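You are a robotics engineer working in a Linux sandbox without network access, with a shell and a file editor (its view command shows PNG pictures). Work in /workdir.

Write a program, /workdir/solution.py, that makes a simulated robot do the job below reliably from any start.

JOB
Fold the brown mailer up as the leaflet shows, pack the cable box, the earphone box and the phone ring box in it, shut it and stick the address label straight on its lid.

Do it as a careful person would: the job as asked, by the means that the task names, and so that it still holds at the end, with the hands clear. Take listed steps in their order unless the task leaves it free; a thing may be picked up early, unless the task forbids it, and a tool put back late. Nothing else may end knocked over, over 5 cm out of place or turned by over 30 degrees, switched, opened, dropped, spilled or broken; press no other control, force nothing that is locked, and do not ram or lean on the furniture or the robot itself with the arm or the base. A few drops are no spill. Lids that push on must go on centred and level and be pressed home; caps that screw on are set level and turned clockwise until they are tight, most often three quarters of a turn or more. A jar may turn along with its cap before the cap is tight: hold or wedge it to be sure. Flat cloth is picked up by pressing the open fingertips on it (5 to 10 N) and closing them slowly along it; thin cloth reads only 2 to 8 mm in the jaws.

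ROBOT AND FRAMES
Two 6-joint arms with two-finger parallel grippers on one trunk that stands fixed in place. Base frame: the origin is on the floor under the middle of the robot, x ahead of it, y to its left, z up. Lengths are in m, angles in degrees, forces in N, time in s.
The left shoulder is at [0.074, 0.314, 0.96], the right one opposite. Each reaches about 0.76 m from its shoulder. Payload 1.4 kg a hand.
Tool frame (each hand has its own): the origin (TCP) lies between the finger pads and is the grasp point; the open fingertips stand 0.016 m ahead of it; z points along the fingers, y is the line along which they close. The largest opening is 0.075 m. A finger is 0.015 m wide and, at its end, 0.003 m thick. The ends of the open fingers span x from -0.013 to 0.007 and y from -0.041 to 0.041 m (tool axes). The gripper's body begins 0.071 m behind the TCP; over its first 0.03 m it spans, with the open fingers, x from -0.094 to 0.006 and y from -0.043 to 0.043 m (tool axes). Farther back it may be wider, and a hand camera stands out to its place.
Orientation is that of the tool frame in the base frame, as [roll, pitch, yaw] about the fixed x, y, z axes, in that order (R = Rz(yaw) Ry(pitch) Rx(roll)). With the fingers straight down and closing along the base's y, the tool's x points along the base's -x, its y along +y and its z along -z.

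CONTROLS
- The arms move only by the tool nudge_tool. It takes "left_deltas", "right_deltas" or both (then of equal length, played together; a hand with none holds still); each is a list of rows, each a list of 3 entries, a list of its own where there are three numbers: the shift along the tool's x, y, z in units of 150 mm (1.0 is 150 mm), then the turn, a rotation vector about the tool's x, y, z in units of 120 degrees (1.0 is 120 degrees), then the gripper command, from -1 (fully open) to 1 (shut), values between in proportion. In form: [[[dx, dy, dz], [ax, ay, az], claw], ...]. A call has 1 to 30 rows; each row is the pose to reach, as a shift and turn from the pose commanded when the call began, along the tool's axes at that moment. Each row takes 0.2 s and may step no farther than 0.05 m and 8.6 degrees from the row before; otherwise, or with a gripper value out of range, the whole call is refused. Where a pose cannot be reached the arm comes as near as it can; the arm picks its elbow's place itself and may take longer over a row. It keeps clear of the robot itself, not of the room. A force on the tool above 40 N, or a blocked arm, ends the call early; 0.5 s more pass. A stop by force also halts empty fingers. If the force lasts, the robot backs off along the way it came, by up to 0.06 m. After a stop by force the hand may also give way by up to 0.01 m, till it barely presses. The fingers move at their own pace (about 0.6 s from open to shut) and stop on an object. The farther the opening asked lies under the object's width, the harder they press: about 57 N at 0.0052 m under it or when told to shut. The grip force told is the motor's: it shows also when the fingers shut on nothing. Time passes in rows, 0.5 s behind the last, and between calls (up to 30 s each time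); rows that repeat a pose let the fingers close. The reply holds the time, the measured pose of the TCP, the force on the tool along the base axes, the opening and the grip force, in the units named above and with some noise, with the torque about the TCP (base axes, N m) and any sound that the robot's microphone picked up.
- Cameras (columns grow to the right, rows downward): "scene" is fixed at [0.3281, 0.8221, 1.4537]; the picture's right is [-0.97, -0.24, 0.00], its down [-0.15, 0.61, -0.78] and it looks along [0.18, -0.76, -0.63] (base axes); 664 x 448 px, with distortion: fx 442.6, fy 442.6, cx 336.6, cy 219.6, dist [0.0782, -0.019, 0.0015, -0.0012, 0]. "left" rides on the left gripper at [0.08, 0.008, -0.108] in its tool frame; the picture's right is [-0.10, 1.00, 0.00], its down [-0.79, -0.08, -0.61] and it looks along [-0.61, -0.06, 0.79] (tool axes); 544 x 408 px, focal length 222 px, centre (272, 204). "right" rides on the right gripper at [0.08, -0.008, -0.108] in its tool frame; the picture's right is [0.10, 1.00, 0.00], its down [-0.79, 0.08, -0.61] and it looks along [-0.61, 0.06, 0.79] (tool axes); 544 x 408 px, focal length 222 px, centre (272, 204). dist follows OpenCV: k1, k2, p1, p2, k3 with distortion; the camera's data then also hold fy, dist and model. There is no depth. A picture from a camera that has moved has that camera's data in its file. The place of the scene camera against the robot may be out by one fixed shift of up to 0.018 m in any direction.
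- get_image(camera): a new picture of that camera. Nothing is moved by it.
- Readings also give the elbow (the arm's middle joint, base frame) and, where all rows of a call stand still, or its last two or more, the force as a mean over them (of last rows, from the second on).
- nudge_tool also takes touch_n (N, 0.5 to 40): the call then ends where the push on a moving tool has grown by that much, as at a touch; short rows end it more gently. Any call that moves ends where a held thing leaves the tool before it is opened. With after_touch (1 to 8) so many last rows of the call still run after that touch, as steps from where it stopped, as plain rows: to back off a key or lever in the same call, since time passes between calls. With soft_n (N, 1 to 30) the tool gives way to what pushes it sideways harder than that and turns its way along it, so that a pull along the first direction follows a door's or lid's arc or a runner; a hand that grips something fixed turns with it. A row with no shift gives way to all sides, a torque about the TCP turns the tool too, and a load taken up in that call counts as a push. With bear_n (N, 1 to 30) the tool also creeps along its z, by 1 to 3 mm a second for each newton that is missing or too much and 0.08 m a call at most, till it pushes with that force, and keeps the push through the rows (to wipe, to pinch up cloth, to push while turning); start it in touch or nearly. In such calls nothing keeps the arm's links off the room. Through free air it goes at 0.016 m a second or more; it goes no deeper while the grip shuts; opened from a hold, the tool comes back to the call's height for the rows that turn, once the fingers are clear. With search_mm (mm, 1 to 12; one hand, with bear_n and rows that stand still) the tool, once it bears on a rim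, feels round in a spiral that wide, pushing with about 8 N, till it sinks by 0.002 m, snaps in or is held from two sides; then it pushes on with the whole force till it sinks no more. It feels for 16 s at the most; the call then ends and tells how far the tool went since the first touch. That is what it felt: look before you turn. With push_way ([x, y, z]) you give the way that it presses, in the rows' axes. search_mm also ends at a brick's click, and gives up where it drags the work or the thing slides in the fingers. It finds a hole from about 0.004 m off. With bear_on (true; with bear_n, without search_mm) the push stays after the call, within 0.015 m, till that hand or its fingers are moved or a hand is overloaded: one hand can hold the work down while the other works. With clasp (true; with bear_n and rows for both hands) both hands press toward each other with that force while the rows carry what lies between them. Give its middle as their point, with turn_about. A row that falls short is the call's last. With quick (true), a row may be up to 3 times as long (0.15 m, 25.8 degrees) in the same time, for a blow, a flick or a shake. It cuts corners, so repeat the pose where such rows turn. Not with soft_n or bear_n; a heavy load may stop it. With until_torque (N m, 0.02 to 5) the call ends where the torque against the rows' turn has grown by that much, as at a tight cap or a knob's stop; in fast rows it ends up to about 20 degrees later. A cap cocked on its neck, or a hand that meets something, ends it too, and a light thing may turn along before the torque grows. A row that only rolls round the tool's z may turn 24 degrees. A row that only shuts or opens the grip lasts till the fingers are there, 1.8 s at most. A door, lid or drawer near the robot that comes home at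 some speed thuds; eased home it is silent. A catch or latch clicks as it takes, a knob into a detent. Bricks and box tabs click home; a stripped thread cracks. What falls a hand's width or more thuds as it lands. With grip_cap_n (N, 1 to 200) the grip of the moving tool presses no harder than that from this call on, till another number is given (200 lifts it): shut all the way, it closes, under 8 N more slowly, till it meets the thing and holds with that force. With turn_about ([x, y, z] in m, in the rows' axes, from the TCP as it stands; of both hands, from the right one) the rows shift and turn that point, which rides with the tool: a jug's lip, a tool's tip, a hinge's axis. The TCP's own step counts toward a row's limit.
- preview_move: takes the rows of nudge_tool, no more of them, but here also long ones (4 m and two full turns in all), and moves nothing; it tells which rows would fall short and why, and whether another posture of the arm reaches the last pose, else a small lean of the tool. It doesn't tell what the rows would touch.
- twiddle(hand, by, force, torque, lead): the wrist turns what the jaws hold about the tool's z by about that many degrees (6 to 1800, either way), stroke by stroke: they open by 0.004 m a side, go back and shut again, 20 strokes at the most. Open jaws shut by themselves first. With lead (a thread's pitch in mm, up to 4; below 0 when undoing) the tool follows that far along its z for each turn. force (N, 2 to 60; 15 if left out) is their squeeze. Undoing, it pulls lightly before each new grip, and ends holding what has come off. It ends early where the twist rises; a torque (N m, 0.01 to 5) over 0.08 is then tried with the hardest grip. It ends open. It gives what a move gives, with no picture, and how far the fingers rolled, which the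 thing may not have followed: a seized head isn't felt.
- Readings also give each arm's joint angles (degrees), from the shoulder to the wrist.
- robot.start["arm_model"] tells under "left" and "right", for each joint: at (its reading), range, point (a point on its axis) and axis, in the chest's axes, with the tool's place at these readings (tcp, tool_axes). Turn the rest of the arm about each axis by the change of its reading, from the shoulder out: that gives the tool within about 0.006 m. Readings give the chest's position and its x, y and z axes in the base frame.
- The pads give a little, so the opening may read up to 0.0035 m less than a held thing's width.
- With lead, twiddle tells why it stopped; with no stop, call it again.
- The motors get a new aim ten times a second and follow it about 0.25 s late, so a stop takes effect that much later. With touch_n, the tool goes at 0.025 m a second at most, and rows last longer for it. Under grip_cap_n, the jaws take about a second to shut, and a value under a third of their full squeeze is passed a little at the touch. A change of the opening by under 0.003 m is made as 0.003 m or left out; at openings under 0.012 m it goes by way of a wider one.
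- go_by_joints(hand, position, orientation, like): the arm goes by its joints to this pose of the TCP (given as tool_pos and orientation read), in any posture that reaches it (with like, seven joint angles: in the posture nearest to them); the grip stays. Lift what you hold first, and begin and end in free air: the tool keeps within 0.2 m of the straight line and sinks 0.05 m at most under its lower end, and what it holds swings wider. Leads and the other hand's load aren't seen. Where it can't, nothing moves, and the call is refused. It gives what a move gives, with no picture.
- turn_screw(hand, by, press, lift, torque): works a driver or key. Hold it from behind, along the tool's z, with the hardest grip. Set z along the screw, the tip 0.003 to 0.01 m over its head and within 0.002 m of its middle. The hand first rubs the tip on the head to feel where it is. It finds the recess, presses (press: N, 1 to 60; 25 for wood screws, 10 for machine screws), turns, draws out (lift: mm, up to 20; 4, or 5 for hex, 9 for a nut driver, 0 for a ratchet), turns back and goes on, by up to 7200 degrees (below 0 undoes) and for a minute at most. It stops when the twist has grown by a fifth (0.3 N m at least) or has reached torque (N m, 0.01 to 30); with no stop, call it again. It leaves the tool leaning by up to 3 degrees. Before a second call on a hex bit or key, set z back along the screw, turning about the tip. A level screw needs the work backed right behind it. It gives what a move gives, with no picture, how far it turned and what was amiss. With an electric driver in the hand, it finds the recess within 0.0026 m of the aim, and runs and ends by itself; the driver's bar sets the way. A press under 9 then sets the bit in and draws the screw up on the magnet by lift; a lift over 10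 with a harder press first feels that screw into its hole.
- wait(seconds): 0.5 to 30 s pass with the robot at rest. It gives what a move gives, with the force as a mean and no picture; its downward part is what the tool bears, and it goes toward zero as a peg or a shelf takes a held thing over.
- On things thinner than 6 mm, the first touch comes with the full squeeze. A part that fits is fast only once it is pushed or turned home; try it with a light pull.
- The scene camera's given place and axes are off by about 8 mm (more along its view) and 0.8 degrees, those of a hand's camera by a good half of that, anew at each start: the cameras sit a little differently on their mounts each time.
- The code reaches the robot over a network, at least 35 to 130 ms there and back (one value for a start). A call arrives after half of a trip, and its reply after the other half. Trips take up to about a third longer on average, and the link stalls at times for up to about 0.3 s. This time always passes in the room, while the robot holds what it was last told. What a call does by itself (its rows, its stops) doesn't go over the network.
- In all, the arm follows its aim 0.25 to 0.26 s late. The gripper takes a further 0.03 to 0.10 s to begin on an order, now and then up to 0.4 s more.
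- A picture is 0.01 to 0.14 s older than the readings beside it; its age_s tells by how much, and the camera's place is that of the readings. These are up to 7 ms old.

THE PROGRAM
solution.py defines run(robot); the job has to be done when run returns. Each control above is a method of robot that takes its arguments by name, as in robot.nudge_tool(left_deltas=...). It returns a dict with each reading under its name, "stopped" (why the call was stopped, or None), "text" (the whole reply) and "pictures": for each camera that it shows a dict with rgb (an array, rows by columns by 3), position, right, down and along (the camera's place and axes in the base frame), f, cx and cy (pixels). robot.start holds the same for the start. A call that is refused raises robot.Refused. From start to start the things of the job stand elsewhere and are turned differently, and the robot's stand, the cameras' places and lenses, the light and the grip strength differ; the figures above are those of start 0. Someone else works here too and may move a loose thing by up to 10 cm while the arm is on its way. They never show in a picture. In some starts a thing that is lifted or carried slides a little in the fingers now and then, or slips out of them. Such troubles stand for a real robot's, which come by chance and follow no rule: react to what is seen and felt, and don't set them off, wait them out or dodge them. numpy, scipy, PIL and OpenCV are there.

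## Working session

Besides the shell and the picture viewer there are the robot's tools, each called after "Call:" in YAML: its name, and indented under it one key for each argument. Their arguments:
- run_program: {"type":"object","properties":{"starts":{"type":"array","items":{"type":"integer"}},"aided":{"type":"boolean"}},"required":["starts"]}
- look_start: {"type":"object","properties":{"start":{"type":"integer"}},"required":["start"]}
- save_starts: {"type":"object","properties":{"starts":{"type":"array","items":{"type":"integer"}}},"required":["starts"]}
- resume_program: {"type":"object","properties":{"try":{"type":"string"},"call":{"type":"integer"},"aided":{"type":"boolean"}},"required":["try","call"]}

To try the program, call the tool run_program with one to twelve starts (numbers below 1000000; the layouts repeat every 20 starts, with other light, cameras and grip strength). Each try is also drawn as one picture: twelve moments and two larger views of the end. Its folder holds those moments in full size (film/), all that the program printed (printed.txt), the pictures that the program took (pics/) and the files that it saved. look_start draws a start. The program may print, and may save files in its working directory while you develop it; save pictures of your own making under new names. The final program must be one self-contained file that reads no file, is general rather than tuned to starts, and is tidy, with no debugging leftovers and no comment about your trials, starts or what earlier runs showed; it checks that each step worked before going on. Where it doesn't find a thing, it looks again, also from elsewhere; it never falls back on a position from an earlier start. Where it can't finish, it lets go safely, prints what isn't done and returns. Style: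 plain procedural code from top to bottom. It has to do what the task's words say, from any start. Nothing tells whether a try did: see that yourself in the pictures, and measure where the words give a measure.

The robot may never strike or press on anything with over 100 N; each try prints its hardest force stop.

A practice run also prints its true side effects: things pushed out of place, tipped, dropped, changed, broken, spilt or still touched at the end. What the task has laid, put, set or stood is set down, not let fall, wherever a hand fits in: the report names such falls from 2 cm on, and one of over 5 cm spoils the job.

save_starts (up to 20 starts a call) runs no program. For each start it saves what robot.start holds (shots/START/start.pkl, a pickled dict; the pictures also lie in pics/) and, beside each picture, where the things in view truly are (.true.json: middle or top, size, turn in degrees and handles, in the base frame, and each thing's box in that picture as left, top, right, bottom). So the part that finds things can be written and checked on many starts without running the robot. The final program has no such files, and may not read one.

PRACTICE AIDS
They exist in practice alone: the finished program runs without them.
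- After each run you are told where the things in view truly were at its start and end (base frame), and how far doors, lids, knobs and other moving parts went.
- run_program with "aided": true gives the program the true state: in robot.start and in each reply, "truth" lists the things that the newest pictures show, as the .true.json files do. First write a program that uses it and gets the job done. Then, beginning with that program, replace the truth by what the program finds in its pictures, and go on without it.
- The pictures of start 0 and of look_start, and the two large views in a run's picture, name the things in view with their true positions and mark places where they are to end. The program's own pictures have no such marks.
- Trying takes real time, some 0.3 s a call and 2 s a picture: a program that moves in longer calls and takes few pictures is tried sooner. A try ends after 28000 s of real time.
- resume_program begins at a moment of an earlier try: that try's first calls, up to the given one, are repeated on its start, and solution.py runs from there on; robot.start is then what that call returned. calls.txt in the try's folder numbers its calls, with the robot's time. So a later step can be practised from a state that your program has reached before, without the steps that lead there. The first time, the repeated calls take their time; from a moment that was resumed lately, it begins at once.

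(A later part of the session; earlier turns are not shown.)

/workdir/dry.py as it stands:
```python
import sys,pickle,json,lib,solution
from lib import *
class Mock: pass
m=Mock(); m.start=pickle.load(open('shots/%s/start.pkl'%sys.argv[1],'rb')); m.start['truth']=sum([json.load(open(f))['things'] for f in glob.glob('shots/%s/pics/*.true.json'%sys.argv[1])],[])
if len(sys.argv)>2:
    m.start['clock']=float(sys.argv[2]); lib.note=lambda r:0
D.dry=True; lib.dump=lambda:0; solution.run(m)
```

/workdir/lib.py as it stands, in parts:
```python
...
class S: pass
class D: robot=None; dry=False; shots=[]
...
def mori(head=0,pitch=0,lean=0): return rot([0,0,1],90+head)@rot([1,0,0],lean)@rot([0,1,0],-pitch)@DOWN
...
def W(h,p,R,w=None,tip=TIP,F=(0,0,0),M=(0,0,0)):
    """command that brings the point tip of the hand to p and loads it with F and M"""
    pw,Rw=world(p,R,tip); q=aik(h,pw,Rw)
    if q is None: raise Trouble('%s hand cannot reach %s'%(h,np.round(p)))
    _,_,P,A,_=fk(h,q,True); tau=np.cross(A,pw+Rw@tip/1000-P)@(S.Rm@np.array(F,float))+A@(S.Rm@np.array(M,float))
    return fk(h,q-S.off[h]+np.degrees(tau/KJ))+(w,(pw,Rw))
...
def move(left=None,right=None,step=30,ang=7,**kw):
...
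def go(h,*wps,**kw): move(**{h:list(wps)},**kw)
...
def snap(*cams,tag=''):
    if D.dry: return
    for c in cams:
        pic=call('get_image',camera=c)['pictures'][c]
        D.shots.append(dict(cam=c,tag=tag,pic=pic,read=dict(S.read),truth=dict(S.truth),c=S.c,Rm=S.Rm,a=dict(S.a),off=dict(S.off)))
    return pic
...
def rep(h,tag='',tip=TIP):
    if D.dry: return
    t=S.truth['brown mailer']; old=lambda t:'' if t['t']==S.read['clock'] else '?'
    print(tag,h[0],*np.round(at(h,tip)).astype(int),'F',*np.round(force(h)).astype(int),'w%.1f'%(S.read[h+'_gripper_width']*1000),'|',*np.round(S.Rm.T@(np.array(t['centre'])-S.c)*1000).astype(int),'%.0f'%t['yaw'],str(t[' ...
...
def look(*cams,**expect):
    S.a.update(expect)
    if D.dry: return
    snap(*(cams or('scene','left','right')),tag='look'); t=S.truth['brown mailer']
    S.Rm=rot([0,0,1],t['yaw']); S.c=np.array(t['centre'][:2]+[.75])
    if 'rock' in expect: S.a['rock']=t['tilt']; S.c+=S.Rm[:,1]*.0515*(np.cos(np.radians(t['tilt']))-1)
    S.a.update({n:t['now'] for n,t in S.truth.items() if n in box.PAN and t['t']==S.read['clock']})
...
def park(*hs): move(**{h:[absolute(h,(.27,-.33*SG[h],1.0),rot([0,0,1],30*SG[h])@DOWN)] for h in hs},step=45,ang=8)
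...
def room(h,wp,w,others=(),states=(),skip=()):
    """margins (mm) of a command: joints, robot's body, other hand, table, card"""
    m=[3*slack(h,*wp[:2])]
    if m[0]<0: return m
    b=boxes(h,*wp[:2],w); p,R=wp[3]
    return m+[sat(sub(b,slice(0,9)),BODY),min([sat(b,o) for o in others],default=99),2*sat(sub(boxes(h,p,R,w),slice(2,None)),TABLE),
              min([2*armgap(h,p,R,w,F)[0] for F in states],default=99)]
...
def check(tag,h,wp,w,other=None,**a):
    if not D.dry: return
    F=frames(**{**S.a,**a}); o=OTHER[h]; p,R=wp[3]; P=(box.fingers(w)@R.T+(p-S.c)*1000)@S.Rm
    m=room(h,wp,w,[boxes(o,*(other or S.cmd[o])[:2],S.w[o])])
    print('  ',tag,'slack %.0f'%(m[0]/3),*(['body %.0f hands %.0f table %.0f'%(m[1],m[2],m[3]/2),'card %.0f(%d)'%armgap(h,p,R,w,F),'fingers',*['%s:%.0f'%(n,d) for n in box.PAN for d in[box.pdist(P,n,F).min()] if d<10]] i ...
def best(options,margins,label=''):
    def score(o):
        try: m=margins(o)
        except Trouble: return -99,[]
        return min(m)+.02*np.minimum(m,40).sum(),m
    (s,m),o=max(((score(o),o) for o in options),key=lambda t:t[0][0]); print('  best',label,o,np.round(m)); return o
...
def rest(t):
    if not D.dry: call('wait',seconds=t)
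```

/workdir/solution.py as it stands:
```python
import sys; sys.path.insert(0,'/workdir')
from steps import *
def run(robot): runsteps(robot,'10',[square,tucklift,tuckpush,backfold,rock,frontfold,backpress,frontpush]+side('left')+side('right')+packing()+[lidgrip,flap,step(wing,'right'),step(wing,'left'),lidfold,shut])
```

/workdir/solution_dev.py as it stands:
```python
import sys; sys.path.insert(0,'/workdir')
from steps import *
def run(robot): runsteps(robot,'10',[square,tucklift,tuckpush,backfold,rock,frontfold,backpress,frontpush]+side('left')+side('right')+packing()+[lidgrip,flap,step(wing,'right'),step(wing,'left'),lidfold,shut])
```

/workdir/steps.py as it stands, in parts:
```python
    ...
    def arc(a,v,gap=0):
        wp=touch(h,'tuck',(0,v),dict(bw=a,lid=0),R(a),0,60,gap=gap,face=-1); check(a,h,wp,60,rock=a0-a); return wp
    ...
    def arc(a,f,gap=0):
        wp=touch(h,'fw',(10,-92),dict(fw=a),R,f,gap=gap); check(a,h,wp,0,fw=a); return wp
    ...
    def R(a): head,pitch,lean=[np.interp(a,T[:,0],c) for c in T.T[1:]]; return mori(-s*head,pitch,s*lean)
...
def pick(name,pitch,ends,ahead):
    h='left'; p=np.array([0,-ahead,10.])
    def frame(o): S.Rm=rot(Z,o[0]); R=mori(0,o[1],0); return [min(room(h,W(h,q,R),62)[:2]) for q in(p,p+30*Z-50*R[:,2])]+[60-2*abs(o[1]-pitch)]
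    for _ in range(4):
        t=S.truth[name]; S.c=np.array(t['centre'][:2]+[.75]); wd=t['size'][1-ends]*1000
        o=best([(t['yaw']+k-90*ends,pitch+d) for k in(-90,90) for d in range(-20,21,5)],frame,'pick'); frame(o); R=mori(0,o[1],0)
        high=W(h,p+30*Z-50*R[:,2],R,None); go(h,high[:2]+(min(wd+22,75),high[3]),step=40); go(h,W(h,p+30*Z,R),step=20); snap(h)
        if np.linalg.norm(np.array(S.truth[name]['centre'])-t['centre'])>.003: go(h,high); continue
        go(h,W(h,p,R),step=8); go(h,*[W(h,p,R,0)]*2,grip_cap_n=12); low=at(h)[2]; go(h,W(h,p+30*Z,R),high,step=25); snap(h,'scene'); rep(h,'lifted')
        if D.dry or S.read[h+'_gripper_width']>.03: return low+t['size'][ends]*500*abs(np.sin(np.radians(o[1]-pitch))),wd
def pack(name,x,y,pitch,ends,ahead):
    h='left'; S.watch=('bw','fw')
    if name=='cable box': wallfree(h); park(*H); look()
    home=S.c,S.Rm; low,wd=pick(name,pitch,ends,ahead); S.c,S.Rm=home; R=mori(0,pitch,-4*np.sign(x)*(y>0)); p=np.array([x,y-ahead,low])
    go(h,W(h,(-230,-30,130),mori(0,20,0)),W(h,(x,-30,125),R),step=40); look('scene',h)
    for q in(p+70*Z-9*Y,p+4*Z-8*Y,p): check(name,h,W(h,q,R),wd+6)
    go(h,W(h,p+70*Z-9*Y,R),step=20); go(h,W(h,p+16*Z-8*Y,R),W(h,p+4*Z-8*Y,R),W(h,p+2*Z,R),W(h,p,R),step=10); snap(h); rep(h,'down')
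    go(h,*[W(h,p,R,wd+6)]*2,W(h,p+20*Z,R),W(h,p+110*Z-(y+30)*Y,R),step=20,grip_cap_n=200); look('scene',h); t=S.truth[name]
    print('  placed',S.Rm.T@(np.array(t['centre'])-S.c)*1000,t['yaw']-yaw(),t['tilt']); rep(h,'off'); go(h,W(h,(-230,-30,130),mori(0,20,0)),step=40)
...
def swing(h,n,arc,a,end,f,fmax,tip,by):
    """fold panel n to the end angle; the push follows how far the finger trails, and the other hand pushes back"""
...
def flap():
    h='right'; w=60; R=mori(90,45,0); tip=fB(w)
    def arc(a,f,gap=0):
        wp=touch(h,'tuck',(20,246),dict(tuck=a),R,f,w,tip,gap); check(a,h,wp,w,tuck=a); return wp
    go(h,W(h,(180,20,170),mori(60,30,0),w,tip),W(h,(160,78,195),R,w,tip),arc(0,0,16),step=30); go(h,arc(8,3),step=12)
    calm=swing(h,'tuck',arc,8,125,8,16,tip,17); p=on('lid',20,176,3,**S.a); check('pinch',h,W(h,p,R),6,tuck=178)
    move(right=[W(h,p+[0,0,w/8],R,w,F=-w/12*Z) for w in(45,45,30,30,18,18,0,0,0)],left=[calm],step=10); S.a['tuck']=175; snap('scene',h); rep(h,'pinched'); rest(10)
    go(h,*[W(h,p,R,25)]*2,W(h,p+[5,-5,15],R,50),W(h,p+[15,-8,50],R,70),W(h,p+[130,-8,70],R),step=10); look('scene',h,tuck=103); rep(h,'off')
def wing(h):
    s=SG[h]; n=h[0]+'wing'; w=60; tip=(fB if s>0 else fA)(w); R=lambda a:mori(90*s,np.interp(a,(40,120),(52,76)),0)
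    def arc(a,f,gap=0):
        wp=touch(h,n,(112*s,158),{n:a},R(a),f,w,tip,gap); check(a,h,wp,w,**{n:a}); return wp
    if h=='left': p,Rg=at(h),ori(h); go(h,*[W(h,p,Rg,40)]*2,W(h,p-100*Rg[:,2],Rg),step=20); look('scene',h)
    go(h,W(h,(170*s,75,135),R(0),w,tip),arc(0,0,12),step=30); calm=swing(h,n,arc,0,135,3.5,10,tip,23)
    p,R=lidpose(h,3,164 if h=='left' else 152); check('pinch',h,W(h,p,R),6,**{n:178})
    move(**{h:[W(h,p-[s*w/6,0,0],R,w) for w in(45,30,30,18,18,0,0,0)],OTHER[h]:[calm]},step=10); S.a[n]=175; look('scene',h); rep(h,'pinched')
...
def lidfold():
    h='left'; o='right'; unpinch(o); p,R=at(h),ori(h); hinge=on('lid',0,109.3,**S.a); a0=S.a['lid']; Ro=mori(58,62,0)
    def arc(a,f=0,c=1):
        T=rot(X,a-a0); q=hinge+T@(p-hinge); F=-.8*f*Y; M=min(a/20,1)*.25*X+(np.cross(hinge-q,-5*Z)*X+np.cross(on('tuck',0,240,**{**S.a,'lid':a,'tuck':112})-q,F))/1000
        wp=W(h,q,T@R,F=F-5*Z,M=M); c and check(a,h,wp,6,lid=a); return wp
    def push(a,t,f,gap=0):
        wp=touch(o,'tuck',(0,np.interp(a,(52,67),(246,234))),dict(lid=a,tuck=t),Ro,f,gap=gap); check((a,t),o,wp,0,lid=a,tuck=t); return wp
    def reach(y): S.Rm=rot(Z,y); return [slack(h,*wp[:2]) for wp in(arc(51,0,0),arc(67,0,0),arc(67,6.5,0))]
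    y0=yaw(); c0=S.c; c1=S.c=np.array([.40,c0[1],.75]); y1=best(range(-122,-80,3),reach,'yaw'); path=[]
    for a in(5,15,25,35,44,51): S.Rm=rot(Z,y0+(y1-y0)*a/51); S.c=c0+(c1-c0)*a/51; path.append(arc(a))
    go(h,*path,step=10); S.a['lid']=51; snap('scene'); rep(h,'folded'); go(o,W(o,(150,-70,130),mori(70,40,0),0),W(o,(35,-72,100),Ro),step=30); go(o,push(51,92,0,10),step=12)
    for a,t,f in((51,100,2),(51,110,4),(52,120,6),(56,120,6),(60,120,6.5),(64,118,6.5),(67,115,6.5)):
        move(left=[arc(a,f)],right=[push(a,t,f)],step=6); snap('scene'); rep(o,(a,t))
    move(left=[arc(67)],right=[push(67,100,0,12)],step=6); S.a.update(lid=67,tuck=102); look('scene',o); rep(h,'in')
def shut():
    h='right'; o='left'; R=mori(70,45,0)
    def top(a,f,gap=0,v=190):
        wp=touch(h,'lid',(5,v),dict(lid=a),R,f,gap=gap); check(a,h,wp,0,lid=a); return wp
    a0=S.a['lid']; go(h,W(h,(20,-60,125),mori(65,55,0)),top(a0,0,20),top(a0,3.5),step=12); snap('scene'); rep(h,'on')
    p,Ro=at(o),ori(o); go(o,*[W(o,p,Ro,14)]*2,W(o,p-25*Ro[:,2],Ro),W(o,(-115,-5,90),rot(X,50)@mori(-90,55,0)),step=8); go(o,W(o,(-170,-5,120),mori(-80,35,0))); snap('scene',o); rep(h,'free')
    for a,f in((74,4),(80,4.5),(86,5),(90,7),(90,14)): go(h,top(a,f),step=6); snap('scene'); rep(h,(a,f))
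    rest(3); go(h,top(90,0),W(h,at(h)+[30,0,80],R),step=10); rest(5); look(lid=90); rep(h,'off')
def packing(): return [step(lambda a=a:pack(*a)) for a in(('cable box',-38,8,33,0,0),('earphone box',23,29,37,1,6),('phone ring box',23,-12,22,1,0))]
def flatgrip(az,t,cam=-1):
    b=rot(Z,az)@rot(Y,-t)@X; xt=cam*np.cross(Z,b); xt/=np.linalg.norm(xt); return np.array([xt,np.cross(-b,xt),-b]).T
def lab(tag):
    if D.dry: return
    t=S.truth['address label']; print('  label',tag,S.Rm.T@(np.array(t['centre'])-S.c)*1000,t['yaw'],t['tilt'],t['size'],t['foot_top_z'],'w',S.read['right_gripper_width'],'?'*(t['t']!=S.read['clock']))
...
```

Call:
resume_program:
  try: "067_start10"
  call: 295
  aided: true

```text
start 10: the program ran to its end; ended at 709 s after 185 calls; force stops 0; side effects: none; picture: runs/082_start10/film.png
truly, at the start (base frame, m): brown mailer middle [0.42, -0.037, 0.751], turned -96.0 degrees; cable box middle [0.519, 0.364, 0.762], turned 41.0 degrees; brown mailer inside top [0.424, -0.037, 0.753], turned -96.0 degrees; earphone box middle [0.568, 0.303, 0.762], turned 33.0 degrees; phone ring box middle [0.616, 0.242, 0.762], turned 44.0 degrees; address label middle [0.511, -0.415, 0.825], turned -90.0 degrees; brown mailer right front ear middle [0.33, -0.135, 0.751], turned to -0.0 degrees (shut 90.0, open 0.0); brown mailer front wall middle [0.34, -0.028, 0.751], turned to 0.0 degrees (shut 90.0, open 0.0); brown mailer right outer wall middle [0.407, -0.153, 0.751], turned to -0.0 degrees (shut 90.0, open 0.0); brown mailer right wall top middle [0.404, -0.185, 0.751], turned to -0.0 degrees (shut 90.0, open 0.0); brown mailer right inner wall middle [0.4, -0.217, 0.751], turned to -0.0 degrees (shut 90.0, open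 0.0); brown mailer left front ear middle [0.353, 0.079, 0.751], turned to -0.0 degrees (shut 90.0, open 0.0); brown mailer right back ear middle [0.487, -0.152, 0.751], turned to 0.0 degrees (shut 90.0, open 0.0); brown mailer back wall middle [0.5, -0.045, 0.751], turned to -0.0 degrees (shut 90.0, open 0.0); brown mailer left outer wall middle [0.433, 0.08, 0.751], turned to -0.0 degrees (shut 90.0, open 0.0); brown mailer left wall top middle [0.436, 0.112, 0.751], turned to -0.0 degrees (shut 90.0, open 0.0)
truly, at the end (base frame, m): phone ring box middle [0.381, 0.013, 0.761], turned 81.0 degrees; address label middle [0.511, -0.415, 0.825], turned -90.0 degrees; brown mailer lid middle [0.409, 0.029, 0.824], turned to 71.8 degrees (shut 90.0, open 0.0); brown mailer right wall top middle [0.397, -0.055, 0.81], turned to 82.3 degrees (shut 90.0, open 0.0); brown mailer right lid wing middle [0.395, -0.042, 0.805], turned to 103.2 degrees (shut 90.0, open 0.0); brown mailer tuck flap middle [0.359, 0.034, 0.813], turned to 102.5 degrees (shut 90.0, open 0.0); brown mailer left wall top middle [0.415, 0.114, 0.809], turned to 94.0 degrees (shut 90.0, open 0.0); brown mailer right inner wall middle [0.398, -0.051, 0.782], turned to 96.9 degrees (shut 90.0, open 0.0); brown mailer left lid wing middle [0.41, 0.102, 0.805], turned to 103.3 degrees (shut 90.0, open 0.0); brown mailer right outer wall middle [0.397, -0.059, 0.781], turned to 89.6 degrees (shut 90.0, open 0.0); brown mailer left outer wall middle [0.415, 0.118, 0.781], turned to 89.5 degrees (shut 90.0, open 0.0); brown mailer front wall middle [0.354, 0.035, 0.78], turned to 89.3 degrees (shut 90.0, open 0.0); brown mailer left inner wall middle [0.415, 0.11, 0.781], turned to 85.3 degrees (shut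 90.0, open 0.0); brown mailer back wall middle [0.457, 0.024, 0.781], turned to 91.1 degrees (shut 90.0, open 0.0); picking tray middle [0.568, 0.303, 0.757], turned 38.0 degrees; square parcel middle [0.816, 0.255, 0.77], turned -96.0 degrees
truly, parts that move: brown mailer right front ear turns from 90 (shut) to 0 (open) degrees: -0 at the start, -0 to 160.5 on the way, 89.4 at the end; brown mailer front wall turns from 90 (shut) to 0 (open) degrees: 0 at the start, -0.4 to 117.4 on the way, 89.3 at the end; brown mailer right outer wall turns from 90 (shut) to 0 (open) degrees: -0 at the start, -0 to 90.5 on the way, 89.6 at the end; brown mailer right wall top turns from 90 (shut) to 0 (open) degrees: -0 at the start, -0 to 98.9 on the way, 82.3 at the end; brown mailer right inner wall turns from 90 (shut) to 0 (open) degrees: -0 at the start, -0 to 111.4 on the way, 96.9 at the end; brown mailer left front ear turns from 90 (shut) to 0 (open) degrees: -0 at the start, -1.4 to 157.7 on the way, 89.4 at the end; brown mailer right back ear turns from 90 (shut) to 0 (open) degrees: 0 at the start, -77.6 to 172 on the way, 89.4 at the end; brown mailer back wall turns from 90 (shut) to 0 (open) degrees: -0 at the start, -0 to 162.2 on the way, 91.1 at the end
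33 119 F 1 -1 0 w60.2 | 2 -4 2 -86 0 | bw=90 rwing=158 tuck=93
pinched r 56 48 106 F 0 -2 0 w5.0 | 0 0 2 -86 0 | bw=90 rwing=172 tuck=91
== before wing left call 411
23 now 38 f 3.4 l -109 37 107 F 0 5 1 w59.9 | -2 7 3 -87 2 | bw=90 lwing=35 rwing=172 tuck=91
46 now 51 f 3.3 l -102 25 106 F -1 3 -1 w59.9 | -1 1 3 -86 1 | bw=91 lwing=51 rwing=172 tuck=91
69 now 79 f 3.1 l -88 12 107 F -1 2 0 w60.2 | -1 2 3 -87 1 | bw=91 lwing=78 rwing=172 tuck=91
92 now 100 f 2.9 l -75 16 110 F -3 -1 0 w60.2 | 0 4 3 -87 2 | bw=91? lwing=97 rwing=172 tuck=91
115 now 122 f 2.7 l -63 21 110 F -2 -1 0 w60.2 | 0 4 3 -87 2 | bw=91? lwing=116 rwing=172 tuck=91
135 now 141 f 2.5 l -54 28 109 F -2 -1 0 w60.2 | 1 4 3 -88 1 | bw=91 lwing=132 rwing=172 tuck=91
pinched l -60 47 109 F 0 0 0 w4.5 | 0 0 4 -87 2 | bw=91? lwing=172 rwing=172 tuck=91
== before lidfold call 431
  best yaw -104 [22. 22. 16.]
folded l -58 7 83 F -1 -2 6 w4.2 | 2 0 1 -99 0 | bw=91 lid=51 lwing=172 rwing=103 tuck=91
(51, 100) r 0 -44 97 F 0 -1 0 w0.0 | 2 0 1 -99 0? | bw=91 lid=52 lwing=172 rwing=103 tuck=102
(51, 110) r 1 -37 94 F 2 -5 1 w0.0 | 2 0 1 -99 0 | bw=91 lid=52 lwing=172 rwing=103 tuck=116
(52, 120) r -1 -32 93 F 1 -7 3 w0.0 | -1 5 1 -98 0 | bw=91 lid=53 lwing=172 rwing=103 tuck=116
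(56, 120) r -2 -33 88 F 0 -6 -1 w0.0 | -1 6 2 -97 0 | bw=91 lid=57 lwing=172 rwing=103 tuck=116
(60, 120) r -1 -34 83 F 1 -4 -1 w0.0 | -1 7 2 -97 1 | bw=91 lid=60 lwing=172 rwing=103 tuck=116
(64, 118) r 0 -35 80 F 0 -4 -2 w0.0 | -1 8 3 -96 1 | bw=91 lid=64 lwing=172 rwing=103 tuck=116
(67, 115) r 0 -36 76 F -1 -5 -1 w0.0 | -1 8 4 -96 1 | bw=91 lid=67 lwing=172 rwing=103 tuck=116
in l -60 5 71 F 1 0 3 w4.2 | 0 0 3 -96 1 | bw=91 lid=68 lwing=172 rwing=103 tuck=105
== before shut call 454
on r 7 -28 94 F 1 -1 1 w0.0 | 0 0 3 -96 1? | bw=91 lid=68 lwing=172 rwing=103 tuck=104
free r 7 -29 94 F 0 0 2 w0.0 | 0 0 3 -96 1? | bw=91 lid=68 lwing=103 rwing=103 tuck=105
(74, 4) r 11 -33 82 F 1 0 2 w0.0 | 0 0 3 -96 1? | bw=91? lid=77 lwing=103 rwing=103 tuck=101
(80, 4.5) r 13 -36 72 F 1 -2 3 w0.0 | 0 0 3 -96 1? | bw=91? lid=84 lwing=103 rwing=103 tuck=97
(86, 5) r 13 -36 62 F 0 1 2 w0.0 | 0 0 3 -96 1? | bw=91 lid=91 lwing=103 rwing=103 tuck=92
(90, 7) r 14 -35 60 F 2 -1 7 w0.0 | 0 0 3 -96 1? | bw=91 lid=91 lwing=103 rwing=103 tuck=91
(90, 14) r 16 -36 58 F 4 -3 16 w0.0 | 0 0 3 -96 1? | bw=91 lid=92 lwing=103 rwing=103 tuck=91
off r 43 -34 142 F -1 0 0 w0.0 | 0 0 3 -96 1? | bw=91 lid=72 lwing=103 rwing=103 tuck=102
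== before end call 477
```

```bash
cd /workdir; cut -c1-150 runs/082_start10/printed.txt | head -48; grep -c heard runs/082_start10/printed.txt
```

```text
resumed /workdir/st/10_501.20.pkl 501.2
== before <lambda> call 296
  best pick (-49.0, 33) [204. 198.  60.]
lifted l 0 -25 79 F 1 1 -2 w39.2 | 162 -324 1 -90 0 | bw=89 fw=93?
down l -38 5 12 F 0 -1 0 w39.2 | 0 1 1 -90 0 | bw=89 fw=90
  placed [-37.   5.  11.] 90.0 0
off l -36 -31 119 F -1 0 -1 w46.2 | 0 0 1 -90 0 | bw=89 fw=90
== before <lambda> call 320
  best pick (-147.0, 37) [165. 134.  60.]
lifted l 0 -37 74 F -2 1 0 w60.5 | 305 128 1 -90 0 | bw=89? fw=90?
down l 23 21 15 F -1 -1 2 w60.5 | 3 6 1 -87 0 | bw=89 fw=90
  placed [22.018 18.874 11.   ] 176.0 0
off l 17 -46 116 F 0 0 -1 w68.3 | 0 0 1 -87 0 | bw=89 fw=90
== before <lambda> call 339
  best pick (-136.0, 22) [108.  78.  60.]
  best pick (-136.0, 22) [146. 113.  60.]
lifted l -1 -19 78 F 1 0 -1 w49.6 | 303 52 1 -87 0 | bw=89 fw=90?
down l 23 -14 11 F 0 0 -1 w49.6 | 2 5 1 -85 0 | bw=89 fw=90
  placed [ 20.347 -19.849  11.   ] 177.0 0
off l 19 -37 118 F 0 0 -1 w56.6 | 0 0 1 -85 0 | bw=89 fw=90
== before lidgrip call 362
held l -60 50 104 F -1 1 1 w2.2 | 0 0 1 -86 0 | bw=90
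== before flap call 370
25 now 38 f 7.9 r 22 32 194 F 2 4 1 w59.4 | 1 -2 2 -87 0 | bw=90 lid=2 tuck=23
42 now 48 f 7.8 r 22 26 191 F 0 5 3 w59.4 | 1 -2 1 -87 0 | bw=90 lid=2 tuck=34
59 now 66 f 7.8 r 22 17 181 F -1 4 3 w59.4 | 1 -2 1 -87 0 | bw=90 lid=2 tuck=56
76 now 86 f 7.6 r 23 13 168 F 0 4 4 w59.6 | 1 -2 1 -87 0 | bw=90 lid=2 tuck=80
93 now 100 f 7.5 r 25 14 158 F 1 2 4 w59.9 | 1 -2 2 -87 0 | bw=90 lid=2 tuck=97
110 now 119 f 7.4 r 25 18 149 F 0 -2 6 w59.9 | 1 -2 1 -87 0 | bw=90 lid=2 tuck=114
125 now 140 f 7.2 r 26 25 141 F 0 -3 3 w59.9 | 2 -2 1 -86 0 | bw=90 lid=2 tuck=134
pinched r 21 45 136 F 1 -1 2 w14.6 | 0 3 2 -86 0 | bw=90 lid=2 tuck=153
off r 148 38 197 F -1 0 0 w70.3 | 0 0 2 -86 0 | bw=90 lid=2 tuck=93
== before wing right call 394
23 now 30 f 3.4 r 107 39 113 F 0 5 0 w59.9 | 1 1 2 -87 1 | bw=90 lid=2 rwing=20 tuck=93
46 now 37 f 4.0 r 103 29 113 F 3 5 1 w59.9 | 1 -5 2 -87 0 | bw=90 rwing=33 tuck=93
69 now 78 f 3.8 r 86 14 115 F 1 3 0 w60.2 | 1 -5 2 -87 0 | bw=90 rwing=79 tuck=93
92 now 107 f 3.5 r 71 15 118 F 2 -1 1 w60.2 | 1 -5 2 -87 0 | bw=89 rwing=109 tuck=93
115 now 135 f 2.8 r 58 24 118 F 2 -1 0 w60.2 | 2 -4 2 -86 0 | bw=90 rwing=137 tuck=93
135 now 157 f 2.3 r 52 33 119 F 1 -1 0 w60.2 | 2 -4 2 -86 0 | bw=90 rwing=158 tuck=93
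pinched r 56 48 106 F 0 -2 0 w5.0 | 0 0 2 -86 0 | bw=90 rwing=172 tuck=91
== before wing left call 411
23 now 38 f 3.4 l -109 37 107 F 0 5 1 w59.9 | -2 7 3 -87 2 | bw=90 lwing=35 rwing=172 tuck=91
46 now 51 f 3.3 l -102 25 106 F -1 3 -1 w59.9 | -1 1 3 -86 1 | bw=91 lwing=51 rwing=172 tuck=91
69 now 79 f 3.1 l -88 12 107 F -1 2 0 w60.2 | -1 2 3 -87 1 | bw=91 lwing=78 rwing=172 tuck=91
92 now 100 f 2.9 l -75 16 110 F -3 -1 0 w60.2 | 0 4 3 -87 2 | bw=91? lwing=97 rwing=172 tuck=91
115 now 122 f 2.7 l -63 21 110 F -2 -1 0 w60.2 | 0 4 3 -87 2 | bw=91? lwing=116 rwing=172 tuck=91
135 now 141 f 2.5 l -54 28 109 F -2 -1 0 w60.2 | 1 4 3 -88 1 | bw=91 lwing=132 rwing=172 tuck=91
pinched l -60 47 109 F 0 0 0 w4.5 | 0 0 4 -87 2 | bw=91? lwing=172 rwing=172 tuck=91
0
```

View /workdir/runs/082_start10/film.png

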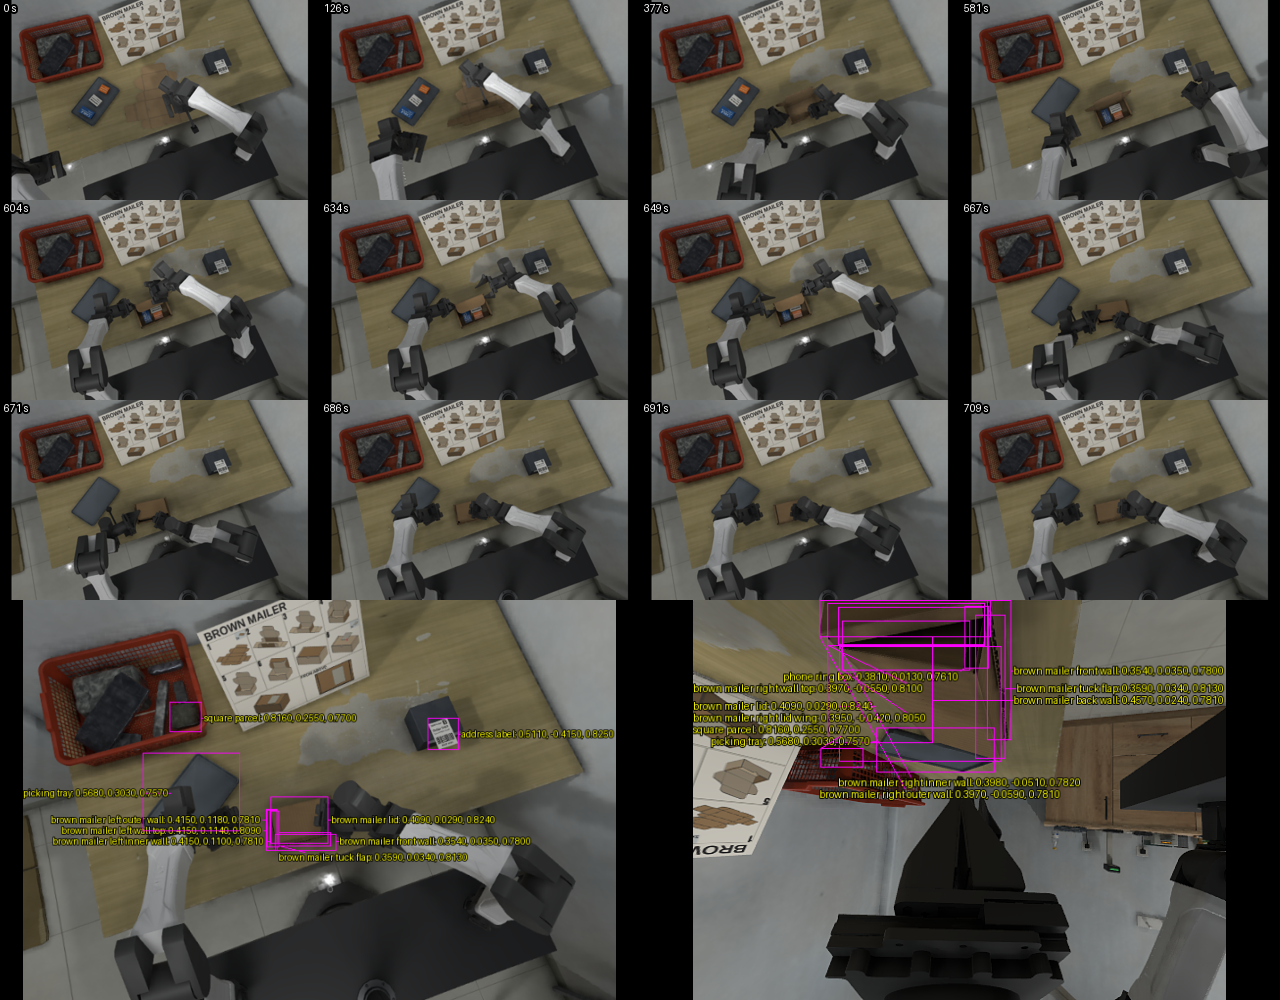

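```bash
cd /workdir && python3 - <<'E'
s=open('steps.py').read()
s=s.replace("""    for q in(p+70*Z-9*Y,p+4*Z-8*Y,p): check(name,h,W(h,q,R),wd+6)
    go(h,W(h,p+70*Z-9*Y,R),step=20); go(h,W(h,p+16*Z-8*Y,R),W(h,p+4*Z-8*Y,R),W(h,p+2*Z,R),W(h,p,R),step=10); snap(h); rep(h,'down')""",
"""    for q in(p+70*Z-10*Y,p+17*Z-10*Y,p): check(name,h,W(h,q,R),wd+6)
    go(h,W(h,p+70*Z-10*Y,R),step=20); go(h,W(h,p+17*Z-10*Y,R),W(h,p+3*Z-2*Y,R),W(h,p,R),step=10); snap(h); rep(h,'down')""")
s=s.replace("(('cable box',-38,8,33,0,0),('earphone box',23,29,37,1,6),('phone ring box',23,-12,22,1,0))","(('cable box',-38,8,34,0,0),('earphone box',23,28,42,1,7),('phone ring box',23,-12,25,1,4))")
s=s.replace("for d in range(-20,21,5)],frame","for d in range(-20,21,5) if pitch+d<38],frame")
a=s.index("    calm=swing(h,'tuck'"); b=s.index('def wing(h)')
s=s[:a]+"""    calm=swing(h,'tuck',arc,8,108,8,16,tip,17); rest(4); snap('scene'); rep(h,'held')
    move(right=[arc(a,f) for a,f in((95,4),(80,1),(62,0))]+[arc(55,0,20)],left=[calm],step=12); go(h,W(h,(160,50,200),R,w,tip),step=25); look('scene',h,tuck=62); rep(h,'off')
"""+s[b:]
s=s.replace("""go(o,W(o,(150,-70,130),mori(70,40,0),0),W(o,(35,-72,100),Ro),step=30); go(o,push(51,92,0,10),step=12)
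    for a,t,f in((51,100,2),(51,110,4),""","""go(o,W(o,(150,-80,140),mori(70,40,0),0),W(o,(35,-85,125),Ro),step=30); go(o,push(51,S.a['tuck'],0,10),step=12)
    for a,t,f in((51,75,2),(51,88,4.5),(51,100,5.5),(51,110,6),""")
s=s.replace("move(left=[arc(67)],right=[push(67,100,0,12)],step=6); S.a.update(lid=67,tuck=102)","move(left=[arc(67)],right=[push(67,100,0,14)],step=6); S.a.update(lid=67,tuck=102)")
s=s.replace("for a,f in((74,4),(80,4.5),(86,5),(90,7),(90,14)):","for a,f in((74,4),(80,4.5),(86,5),(90,7),(90,12)):")
s+='''
def labellay():
    h='right'; o='left'; c=np.array([15,2,61.]); g=c+[6,-30,0]; Rl=mori(-70,30,0)
    def margins(t): return room(h,W(h,g+6*Z,flatgrip(-50,t),0,GP),14)[:2]+[70-3*abs(t-14)]
    t=best(range(14,30,2),margins,'tilt'); R=flatgrip(-50,t); b=-R[:,2]*[1,1,0]; b/=np.linalg.norm(b)
    move(right=[W(h,g+[110,0,110],R,0,GP),W(h,g+55*Z,R,0,GP)],left=[W(o,(-110,10,130),Rl,0)],step=30); look('scene',h,o); lab('over')
    for z in(30,20,12,6):
        wp=W(h,g+z*Z-b*(z-6)/8,R,0,GP); check(z,h,wp,0); go(h,wp,step=5); snap(h,o,'scene'); lab(z); rep(h,'',GP)
    p=c+[-10,18,0]; check('press',o,W(o,p,Rl),0); go(o,W(o,p+15*Z,Rl),step=25); go(o,W(o,p,Rl,F=-6*Z),step=4); snap(o,h,'scene'); lab('pressed'); rep(o)
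    go(h,*[W(h,g+12*Z,R,14,GP)]*2); snap(o,h); lab('open')
    for d in(10,20,40): go(h,W(h,g+12*Z+d*b,R,14,GP),step=4); snap(o,h,'scene'); lab(d); rep(h,'',GP)
    go(h,W(h,g+60*Z+80*b,R,14,GP),step=20); go(o,W(o,p+12*Z,Rl),step=8); snap(o,h,'scene'); lab('free')
    for q in((15,25,0),(15,0,0),(-15,-5,0),(-15,-28,0),(15,-28,0)): go(o,W(o,c+q+12*Z,Rl),W(o,c+q,Rl,F=-5*Z),W(o,c+q+12*Z,Rl),step=6)
    park(h); go(o,W(o,(-60,0,140),Rl),step=25); look(); lab('done'); rep(o)
    if not D.dry: print(S.truth['address label'])
def clear(): park(*H)
'''
open('steps.py','w').write(s)
s=open('solution_dev.py').read().replace('lidfold,shut]','lidfold,shut,clear,labelpick,labellay]'); open('solution_dev.py','w').write(s)
E
cp solution_dev.py solution.py; python3 dry.py 10 501.2 | cut -c1-150
```

```text
resumed /workdir/st/10_501.20.pkl 501.2
== <lambda>
   {} slack 45 body 132 hands 82 table 57 card 17(2) fingers lwt:9 liw:9
   {} slack 48 body 132 hands 123 table 116 card 61(2) fingers
  best pick (-49.0, 34) [202. 199.  60.]
   cable box slack 60 body 75 hands 178 table 109 card 15(2) fingers
   cable box slack 56 body 55 hands 198 table 56 card 13(2) fingers
   cable box slack 57 body 65 hands 200 table 39 card 3(2) fingers base:2 lfe:8 low:10 lwt:4 liw:4
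  placed [-334.  137.   12.] 131.0 0
== <lambda>
  best pick (-147.0, 37) [165. 134.  50.]
   earphone box slack 59 body 64 hands 151 table 90 card 15(2) fingers
   earphone box slack 58 body 59 hands 172 table 37 card 11(2) fingers
   earphone box slack 59 body 69 hands 182 table 20 card 4(2) fingers base:2 rwt:5 riw:5
  placed [-273.  186.   12.] 123.0 0
== <lambda>
  best pick (-136.0, 25) [130. 102.  60.]
  transit left pick 172 [ 1  3  8 14 19]
   phone ring box slack 54 body 74 hands 136 table 132 card 22(2) fingers
   phone ring box slack 64 body 51 hands 151 table 79 card 19(2) fingers fw:2
   phone ring box slack 67 body 54 hands 152 table 62 card 4(2) fingers base:4 fw:3
  placed [-212.  234.   12.] 134.0 0
== lidgrip
== flap
   0 slack 30 body 285 hands 81 table 198 card 24(2) fingers
   8 slack 31 body 245 hands 80 table 199 card 25(2) fingers tuck:0
   25 slack 28 body 208 hands 70 table 198 card 27(2) fingers tuck:0
   42 slack 31 body 203 hands 85 table 195 card 29(2) fingers tuck:1
   59 slack 36 body 202 hands 84 table 188 card 32(2) fingers tuck:0
   76 slack 41 body 206 hands 85 table 179 card 34(2) fingers tuck:1
   93 slack 46 body 215 hands 83 table 168 card 33(2) fingers tuck:0
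   108 slack 51 body 228 hands 64 table 158 card 27(2) fingers tuck:1
   95 slack 48 body 220 hands 70 table 166 card 33(2) fingers tuck:0
   80 slack 46 body 223 hands 67 table 177 card 34(2) fingers tuck:1
   62 slack 43 body 232 hands 77 table 187 card 32(2) fingers tuck:0
   55 slack 36 body 247 hands 75 table 206 card 43(2) fingers
== wing right
   0 slack 37 body 277 hands 138 table 92 card 35(2) fingers
   23 slack 35 body 229 hands 141 table 94 card 37(2) fingers rwing:1
   46 slack 33 body 221 hands 136 table 90 card 40(2) fingers rwing:1
   69 slack 28 body 219 hands 114 table 73 card 47(2) fingers rwing:0
   92 slack 23 body 224 hands 108 table 57 card 43(2) fingers rwing:0
   115 slack 19 body 217 hands 100 table 41 card 38(2) fingers rwing:0
   135 slack 20 body 222 hands 93 table 37 card 29(2) fingers rwing:0
   pinch slack 28 body 231 hands 91 table 55 card 23(2) fingers lid:-1 tuck:8 rwing:-1
== wing left
   0 slack 37 body 276 hands 141 table 92 card 35(2) fingers
   23 slack 35 body 228 hands 144 table 94 card 37(2) fingers lwing:1
   46 slack 33 body 220 hands 139 table 90 card 40(2) fingers lwing:1
   69 slack 26 body 218 hands 122 table 73 card 47(2) fingers lwing:0
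   92 slack 20 body 222 hands 106 table 57 card 43(2) fingers lwing:0
   115 slack 14 body 231 hands 98 table 41 card 38(2) fingers lwing:0
   135 slack 15 body 238 hands 90 table 37 card 29(2) fingers lwing:0
   pinch slack 25 body 237 hands 93 table 67 card 28(2) fingers lid:-1 tuck:4 lwing:-1
== lidfold
  best yaw -101 [25. 16. 18.]
   5 slack 29 body 225 hands 190 table 66 card 28(2) fingers lid:-1 tuck:4 lwing:-1
   15 slack 30 body 197 hands 189 table 64 card 28(2) fingers lid:-1 tuck:4 lwing:-1
   25 slack 29 body 173 hands 189 table 61 card 28(2) fingers lid:-1 tuck:4 lwing:-1
   35 slack 28 body 152 hands 189 table 59 card 28(2) fingers lid:-1 tuck:4 lwing:-1
   44 slack 27 body 137 hands 189 table 57 card 28(2) fingers lid:-1 tuck:4 lwing:-1
   51 slack 25 body 128 hands 192 table 55 card 28(2) fingers lid:-1 tuck:4 lwing:-1
   (51, 62) slack 35 body 49 hands 66 table 86 card 30(2) fingers
   51 slack 24 body 126 hands 62 table 55 card 28(2) fingers lid:-1 tuck:4 lwing:-1
   (51, 75) slack 34 body 53 hands 55 table 69 card 23(2) fingers tuck:1
   51 slack 22 body 123 hands 48 table 55 card 28(2) fingers lid:-1 tuck:4 lwing:-1
   (51, 88) slack 34 body 60 hands 64 table 61 card 21(2) fingers tuck:0
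   51 slack 21 body 123 hands 56 table 55 card 28(2) fingers lid:-1 tuck:4 lwing:-1
   (51, 100) slack 35 body 72 hands 53 table 55 card 19(2) fingers tuck:0
   51 slack 21 body 122 hands 49 table 55 card 28(2) fingers lid:-1 tuck:4 lwing:-1
   (51, 110) slack 35 body 84 hands 51 table 51 card 18(2) fingers tuck:0
   52 slack 20 body 119 hands 51 table 55 card 28(2) fingers lid:-1 tuck:4 lwing:-1
   (52, 120) slack 36 body 96 hands 57 table 47 card 13(2) fingers tuck:0
   56 slack 20 body 109 hands 59 table 54 card 28(2) fingers lid:-1 tuck:4 lwing:-1
   (56, 120) slack 36 body 97 hands 57 table 44 card 12(2) fingers lid:9 tuck:0
   60 slack 19 body 99 hands 59 table 53 card 24(2) fingers lid:-1 tuck:4 lwing:-1
   (60, 120) slack 36 body 99 hands 60 table 41 card 11(2) fingers lid:6 tuck:1
   64 slack 18 body 84 hands 62 table 52 card 21(2) fingers lid:-1 tuck:4 lwing:-1
   (64, 118) slack 36 body 98 hands 59 table 38 card 9(2) fingers lid:4 tuck:0
   67 slack 18 body 69 hands 62 table 50 card 20(2) fingers lid:-1 tuck:4 lwing:-1
   (67, 115) slack 36 body 96 hands 60 table 35 card 9(2) fingers lid:3 tuck:0
   67 slack 16 body 73 hands 55 table 50 card 20(2) fingers lid:-1 tuck:4 lwing:-1
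   (67, 100) slack 32 body 51 hands 41 table 41 card 26(2) fingers
== shut
   67 slack 60 body 146 hands 77 table 121 card 42(2) fingers
   67 slack 56 body 116 hands 65 table 103 card 28(2) fingers lid:1
   74 slack 54 body 107 hands 111 table 93 card 29(2) fingers lid:0
   80 slack 53 body 101 hands 107 table 85 card 31(2) fingers lid:1
   86 slack 52 body 99 hands 114 table 76 card 32(2) fingers lid:0
   90 slack 51 body 93 hands 123 table 70 card 33(2) fingers lid:0
   90 slack 50 body 77 hands 143 table 70 card 33(2) fingers lid:0
   90 slack 52 body 116 hands 101 table 70 card 33(2) fingers lid:0
== clear
== labelpick
== labellay
  best tilt 24 [51. 42. 40.]
   30 slack 21 body 44 hands 100 table 81 card 22(2) fingers
   20 slack 21 body 43 hands 106 table 71 card 14(2) fingers
   12 slack 19 body 42 hands 112 table 63 card 9(2) fingers lid:3
   6 slack 17 body 42 hands 117 table 57 card 4(2) fingers fw:8 lid:-1 tuck:6
   press slack 60 body 214 hands 26 table 101 card 38(2) fingers lid:-1
  !! ['right'] {'slack': 18, 'body': 42, 'hands': 3}
  !! ['right'] {'slack': 7, 'body': -1, 'hands': 44}
== end
```

```bash
cd /workdir && python3 - <<'E'
s=open('steps.py').read()
s=s.replace("('phone ring box',23,-12,25,1,4)","('phone ring box',23,-11,24,1,3)")
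s=s.replace("for z in(30,20,12,6):","for z in(30,21,14,8):").replace("b*(z-6)/8","b*(z-8)/8").replace("g+12*Z","g+14*Z").replace("go(h,W(h,g+60*Z+80*b,R,14,GP),step=20)","go(h,W(h,g+70*Z+40*b+40*X,R,14,GP),step=20)")
s=s.replace("Rl=mori(-70,30,0)","Rl=mori(-90,35,0)").replace("p=c+[-10,18,0]","p=c+[-12,20,0]")
open('steps.py','w').write(s)
E
python3 dry.py 10 501.2 | cut -c1-150 | tail -12
```

```text
   90 slack 50 body 77 hands 143 table 70 card 33(2) fingers lid:0
   90 slack 52 body 116 hands 101 table 70 card 33(2) fingers lid:0
== clear
== labelpick
== labellay
  best tilt 24 [51. 42. 40.]
   30 slack 21 body 44 hands 97 table 81 card 22(2) fingers
   21 slack 21 body 43 hands 104 table 72 card 15(2) fingers
   14 slack 19 body 42 hands 109 table 65 card 11(2) fingers lid:5
   8 slack 17 body 42 hands 114 table 59 card 5(2) fingers fw:10 lid:-1 tuck:8
   press slack 49 body 232 hands 25 table 89 card 37(2) fingers lid:-1
== end
```

Call:
resume_program:
  try: "067_start10"
  call: 295
  aided: true

```text
start 10: the program ran to its end; ended at 768 s after 264 calls; force stops 0; side effects: none; picture: runs/083_start10/film.png
truly, at the start (base frame, m): brown mailer middle [0.42, -0.037, 0.751], turned -96.0 degrees; cable box middle [0.519, 0.364, 0.762], turned 41.0 degrees; brown mailer inside top [0.424, -0.037, 0.753], turned -96.0 degrees; earphone box middle [0.568, 0.303, 0.762], turned 33.0 degrees; phone ring box middle [0.616, 0.242, 0.762], turned 44.0 degrees; address label middle [0.511, -0.415, 0.825], turned -90.0 degrees; brown mailer right front ear middle [0.33, -0.135, 0.751], turned to -0.0 degrees (shut 90.0, open 0.0); brown mailer front wall middle [0.34, -0.028, 0.751], turned to 0.0 degrees (shut 90.0, open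 0.0); brown mailer right outer wall middle [0.407, -0.153, 0.751], turned to -0.0 degrees (shut 90.0, open 0.0); brown mailer right wall top middle [0.404, -0.185, 0.751], turned to -0.0 degrees (shut 90.0, open 0.0); brown mailer right inner wall middle [0.4, -0.217, 0.751], turned to -0.0 degrees (shut 90.0, open 0.0); brown mailer left front ear middle [0.353, 0.079, 0.751], turned to -0.0 degrees (shut 90.0, open 0.0); brown mailer right back ear middle [0.487, -0.152, 0.751], turned to 0.0 degrees (shut 90.0, open 0.0); brown mailer back wall middle [0.5, -0.045, 0.751], turned to -0.0 degrees (shut 90.0, open 0.0); brown mailer left outer wall middle [0.433, 0.08, 0.751], turned to -0.0 degrees (shut 90.0, open 0.0); brown mailer left wall top middle [0.436, 0.112, 0.751], turned to -0.0 degrees (shut 90.0, open 0.0)
truly, at the end (base frame, m): address label middle [0.492, -0.401, 0.789], turned -90.0 degrees; brown mailer left wall top middle [0.409, 0.123, 0.809], turned to 94.0 degrees (shut 90.0, open 0.0); brown mailer left lid wing middle [0.409, 0.11, 0.787], turned to 103.3 degrees (shut 90.0, open 0.0); brown mailer lid middle [0.403, 0.038, 0.807], turned to 91.5 degrees (shut 90.0, open 0.0); brown mailer left inner wall middle [0.409, 0.12, 0.781], turned to 85.3 degrees (shut 90.0, open 0.0); brown mailer left outer wall middle [0.409, 0.127, 0.781], turned to 89.5 degrees (shut 90.0, open 0.0); brown mailer back wall middle [0.454, 0.035, 0.781], turned to 91.2 degrees (shut 90.0, open 0.0); brown mailer front wall middle [0.351, 0.042, 0.78], turned to 89.3 degrees (shut 90.0, open 0.0); brown mailer right wall top middle [0.397, -0.047, 0.81], turned to 82.3 degrees (shut 90.0, open 0.0); brown mailer right inner wall middle [0.397, -0.043,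 0.782], turned to 96.9 degrees (shut 90.0, open 0.0); brown mailer right outer wall middle [0.397, -0.05, 0.781], turned to 89.6 degrees (shut 90.0, open 0.0); left drawer of the table middle [0.498, 0.21, 0.655], slid to 0.0 (shut 0.0, open 0.31); picking tray middle [0.568, 0.303, 0.757], turned 38.0 degrees; label feeder middle [0.555, -0.415, 0.787], turned -90.0 degrees; right drawer of the table middle [0.498, -0.39, 0.655], slid to 0.0 (shut 0.0, open 0.31)
truly, parts that move: brown mailer right front ear turns from 90 (shut) to 0 (open) degrees: -0 at the start, -0 to 89.5 on the way, 89.4 at the end; brown mailer front wall turns from 90 (shut) to 0 (open) degrees: 0 at the start, 0 to 89.9 on the way, 89.3 at the end; brown mailer right outer wall turns from 90 (shut) to 0 (open) degrees: -0 at the start, -0 to 89.6 on the way, 89.6 at the end; brown mailer right wall top turns from 90 (shut) to 0 (open) degrees: -0 at the start, -0 to 82.3 on the way, 82.3 at the end; brown mailer right inner wall turns from 90 (shut) to 0 (open) degrees: -0 at the start, -0 to 96.9 on the way, 96.9 at the end; brown mailer left front ear turns from 90 (shut) to 0 (open) degrees: -0 at the start, -0 to -0 on the way, -0 at the end; brown mailer right back ear turns from 90 (shut) to 0 (open) degrees: 0 at the start, 0 to 89.4 on the way, 89.4 at the end; brown mailer back wall turns from 90 (shut) to 0 (open) degrees: -0 at the start, -0 to 91.3 on the way, 91.2 at the end
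837] w 0.0 
  label up [-14. -19.  39.] -90.0 83 [0.056, 0.078, 0.0] [0.75, 0.828] w 0.0 
  label up [-14. -19.  39.] -90.0 83 [0.056, 0.078, 0.0] [0.75, 0.828] w 0.0 
 r 3 -40 110 F 2 0 0 w0.0 | -442 -103 3 -95 1? | bw=91 lid=92 lwing=103 rwing=103? tuck=88?
  label off [-14. -19.  39.] -90.0 83 [0.056, 0.078, 0.0] [0.75, 0.828] w 0.0 
 r 4 -58 155 F 0 0 -1 w0.0 | -442 -103 3 -95 1? | bw=91 lid=92 lwing=103 rwing=103? tuck=88?
== before labellay call 500
  best tilt 24 [49. 51. 40.]
  label over [431.722 119.406  39.   ] -90.0 83 [0.056, 0.078, 0.0] [0.75, 0.828] w 0.0 
  label 30 [431.722 119.406  39.   ] -90.0 83 [0.056, 0.078, 0.0] [0.75, 0.828] w 0.0 
 r 18 -24 98 F 0 0 1 w0.0 | 0 0 1 -94 0 | bw=91 lid=92 lwing=103 rwing=103 tuck=88
  label 21 [431.722 119.406  39.   ] -90.0 83 [0.056, 0.078, 0.0] [0.75, 0.828] w 0.0 
 r 19 -24 88 F 0 0 1 w0.0 | 0 0 1 -94 0 | bw=91 lid=92 lwing=103 rwing=103? tuck=88
  label 14 [431.722 119.406  39.   ] -90.0 83 [0.056, 0.078, 0.0] [0.75, 0.828] w 0.0 
 r 18 -24 81 F 0 -1 0 w0.0 | 0 0 1 -94 0 | bw=91 lid=92 lwing=103 rwing=103? tuck=88
  label 8 [431.722 119.406  39.   ] -90.0 83 [0.056, 0.078, 0.0] [0.75, 0.828] w 0.0 
 r 19 -23 75 F 1 -1 1 w0.0 | 0 0 1 -94 0 | bw=91 lid=92 lwing=103 rwing=103? tuck=88
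  label pressed [431.722 119.406  39.   ] -90.0 83 [0.056, 0.078, 0.0] [0.75, 0.828] w 0.0 
 l -2 15 60 F 0 -1 8 w0.0 | 0 0 1 -94 0 | bw=91 lid=92 lwing=103 rwing=103? tuck=88
  label open [431.722 119.406  39.   ] -90.0 83 [0.056, 0.078, 0.0] [0.75, 0.828] w 0.014 
  label 10 [431.722 119.406  39.   ] -90.0 83 [0.056, 0.078, 0.0] [0.75, 0.828] w 0.014 
 r 24 -31 78 F 0 1 1 w14.0 | 0 0 1 -94 0 | bw=91 lid=92 lwing=103 rwing=103? tuck=88
  label 20 [431.722 119.406  39.   ] -90.0 83 [0.056, 0.078, 0.0] [0.75, 0.828] w 0.014 
 r 30 -40 78 F -1 0 0 w14.0 | 0 0 1 -94 0 | bw=91 lid=92 lwing=103 rwing=103? tuck=88
  label 40 [431.722 119.406  39.   ] -90.0 83 [0.056, 0.078, 0.0] [0.75, 0.828] w 0.014 
 r 42 -55 78 F 0 1 1 w14.0 | 0 0 1 -94 0 | bw=91 lid=92 lwing=103 rwing=103? tuck=88
  label free [431.722 119.406  39.   ] -90.0 83 [0.056, 0.078, 0.0] [0.75, 0.828] w 0.014 
  label done [431.722 119.406  39.   ] -90.0 83 [0.056, 0.078, 0.0] [0.75, 0.828] w 0.014 
 l -60 -1 135 F -1 -1 -1 w0.0 | 0 0 1 -94 0 | bw=91 lid=92 lwing=103 rwing=103 tuck=88
{'name': 'address label', 'centre': [0.492, -0.401, 0.789], 'size': [0.056, 0.078, 0.0], 'yaw': -90.0, 'tilt': 83, 'foot_top_z': [0.75, 0.828], 't': 766.0}
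== before end call 556
```

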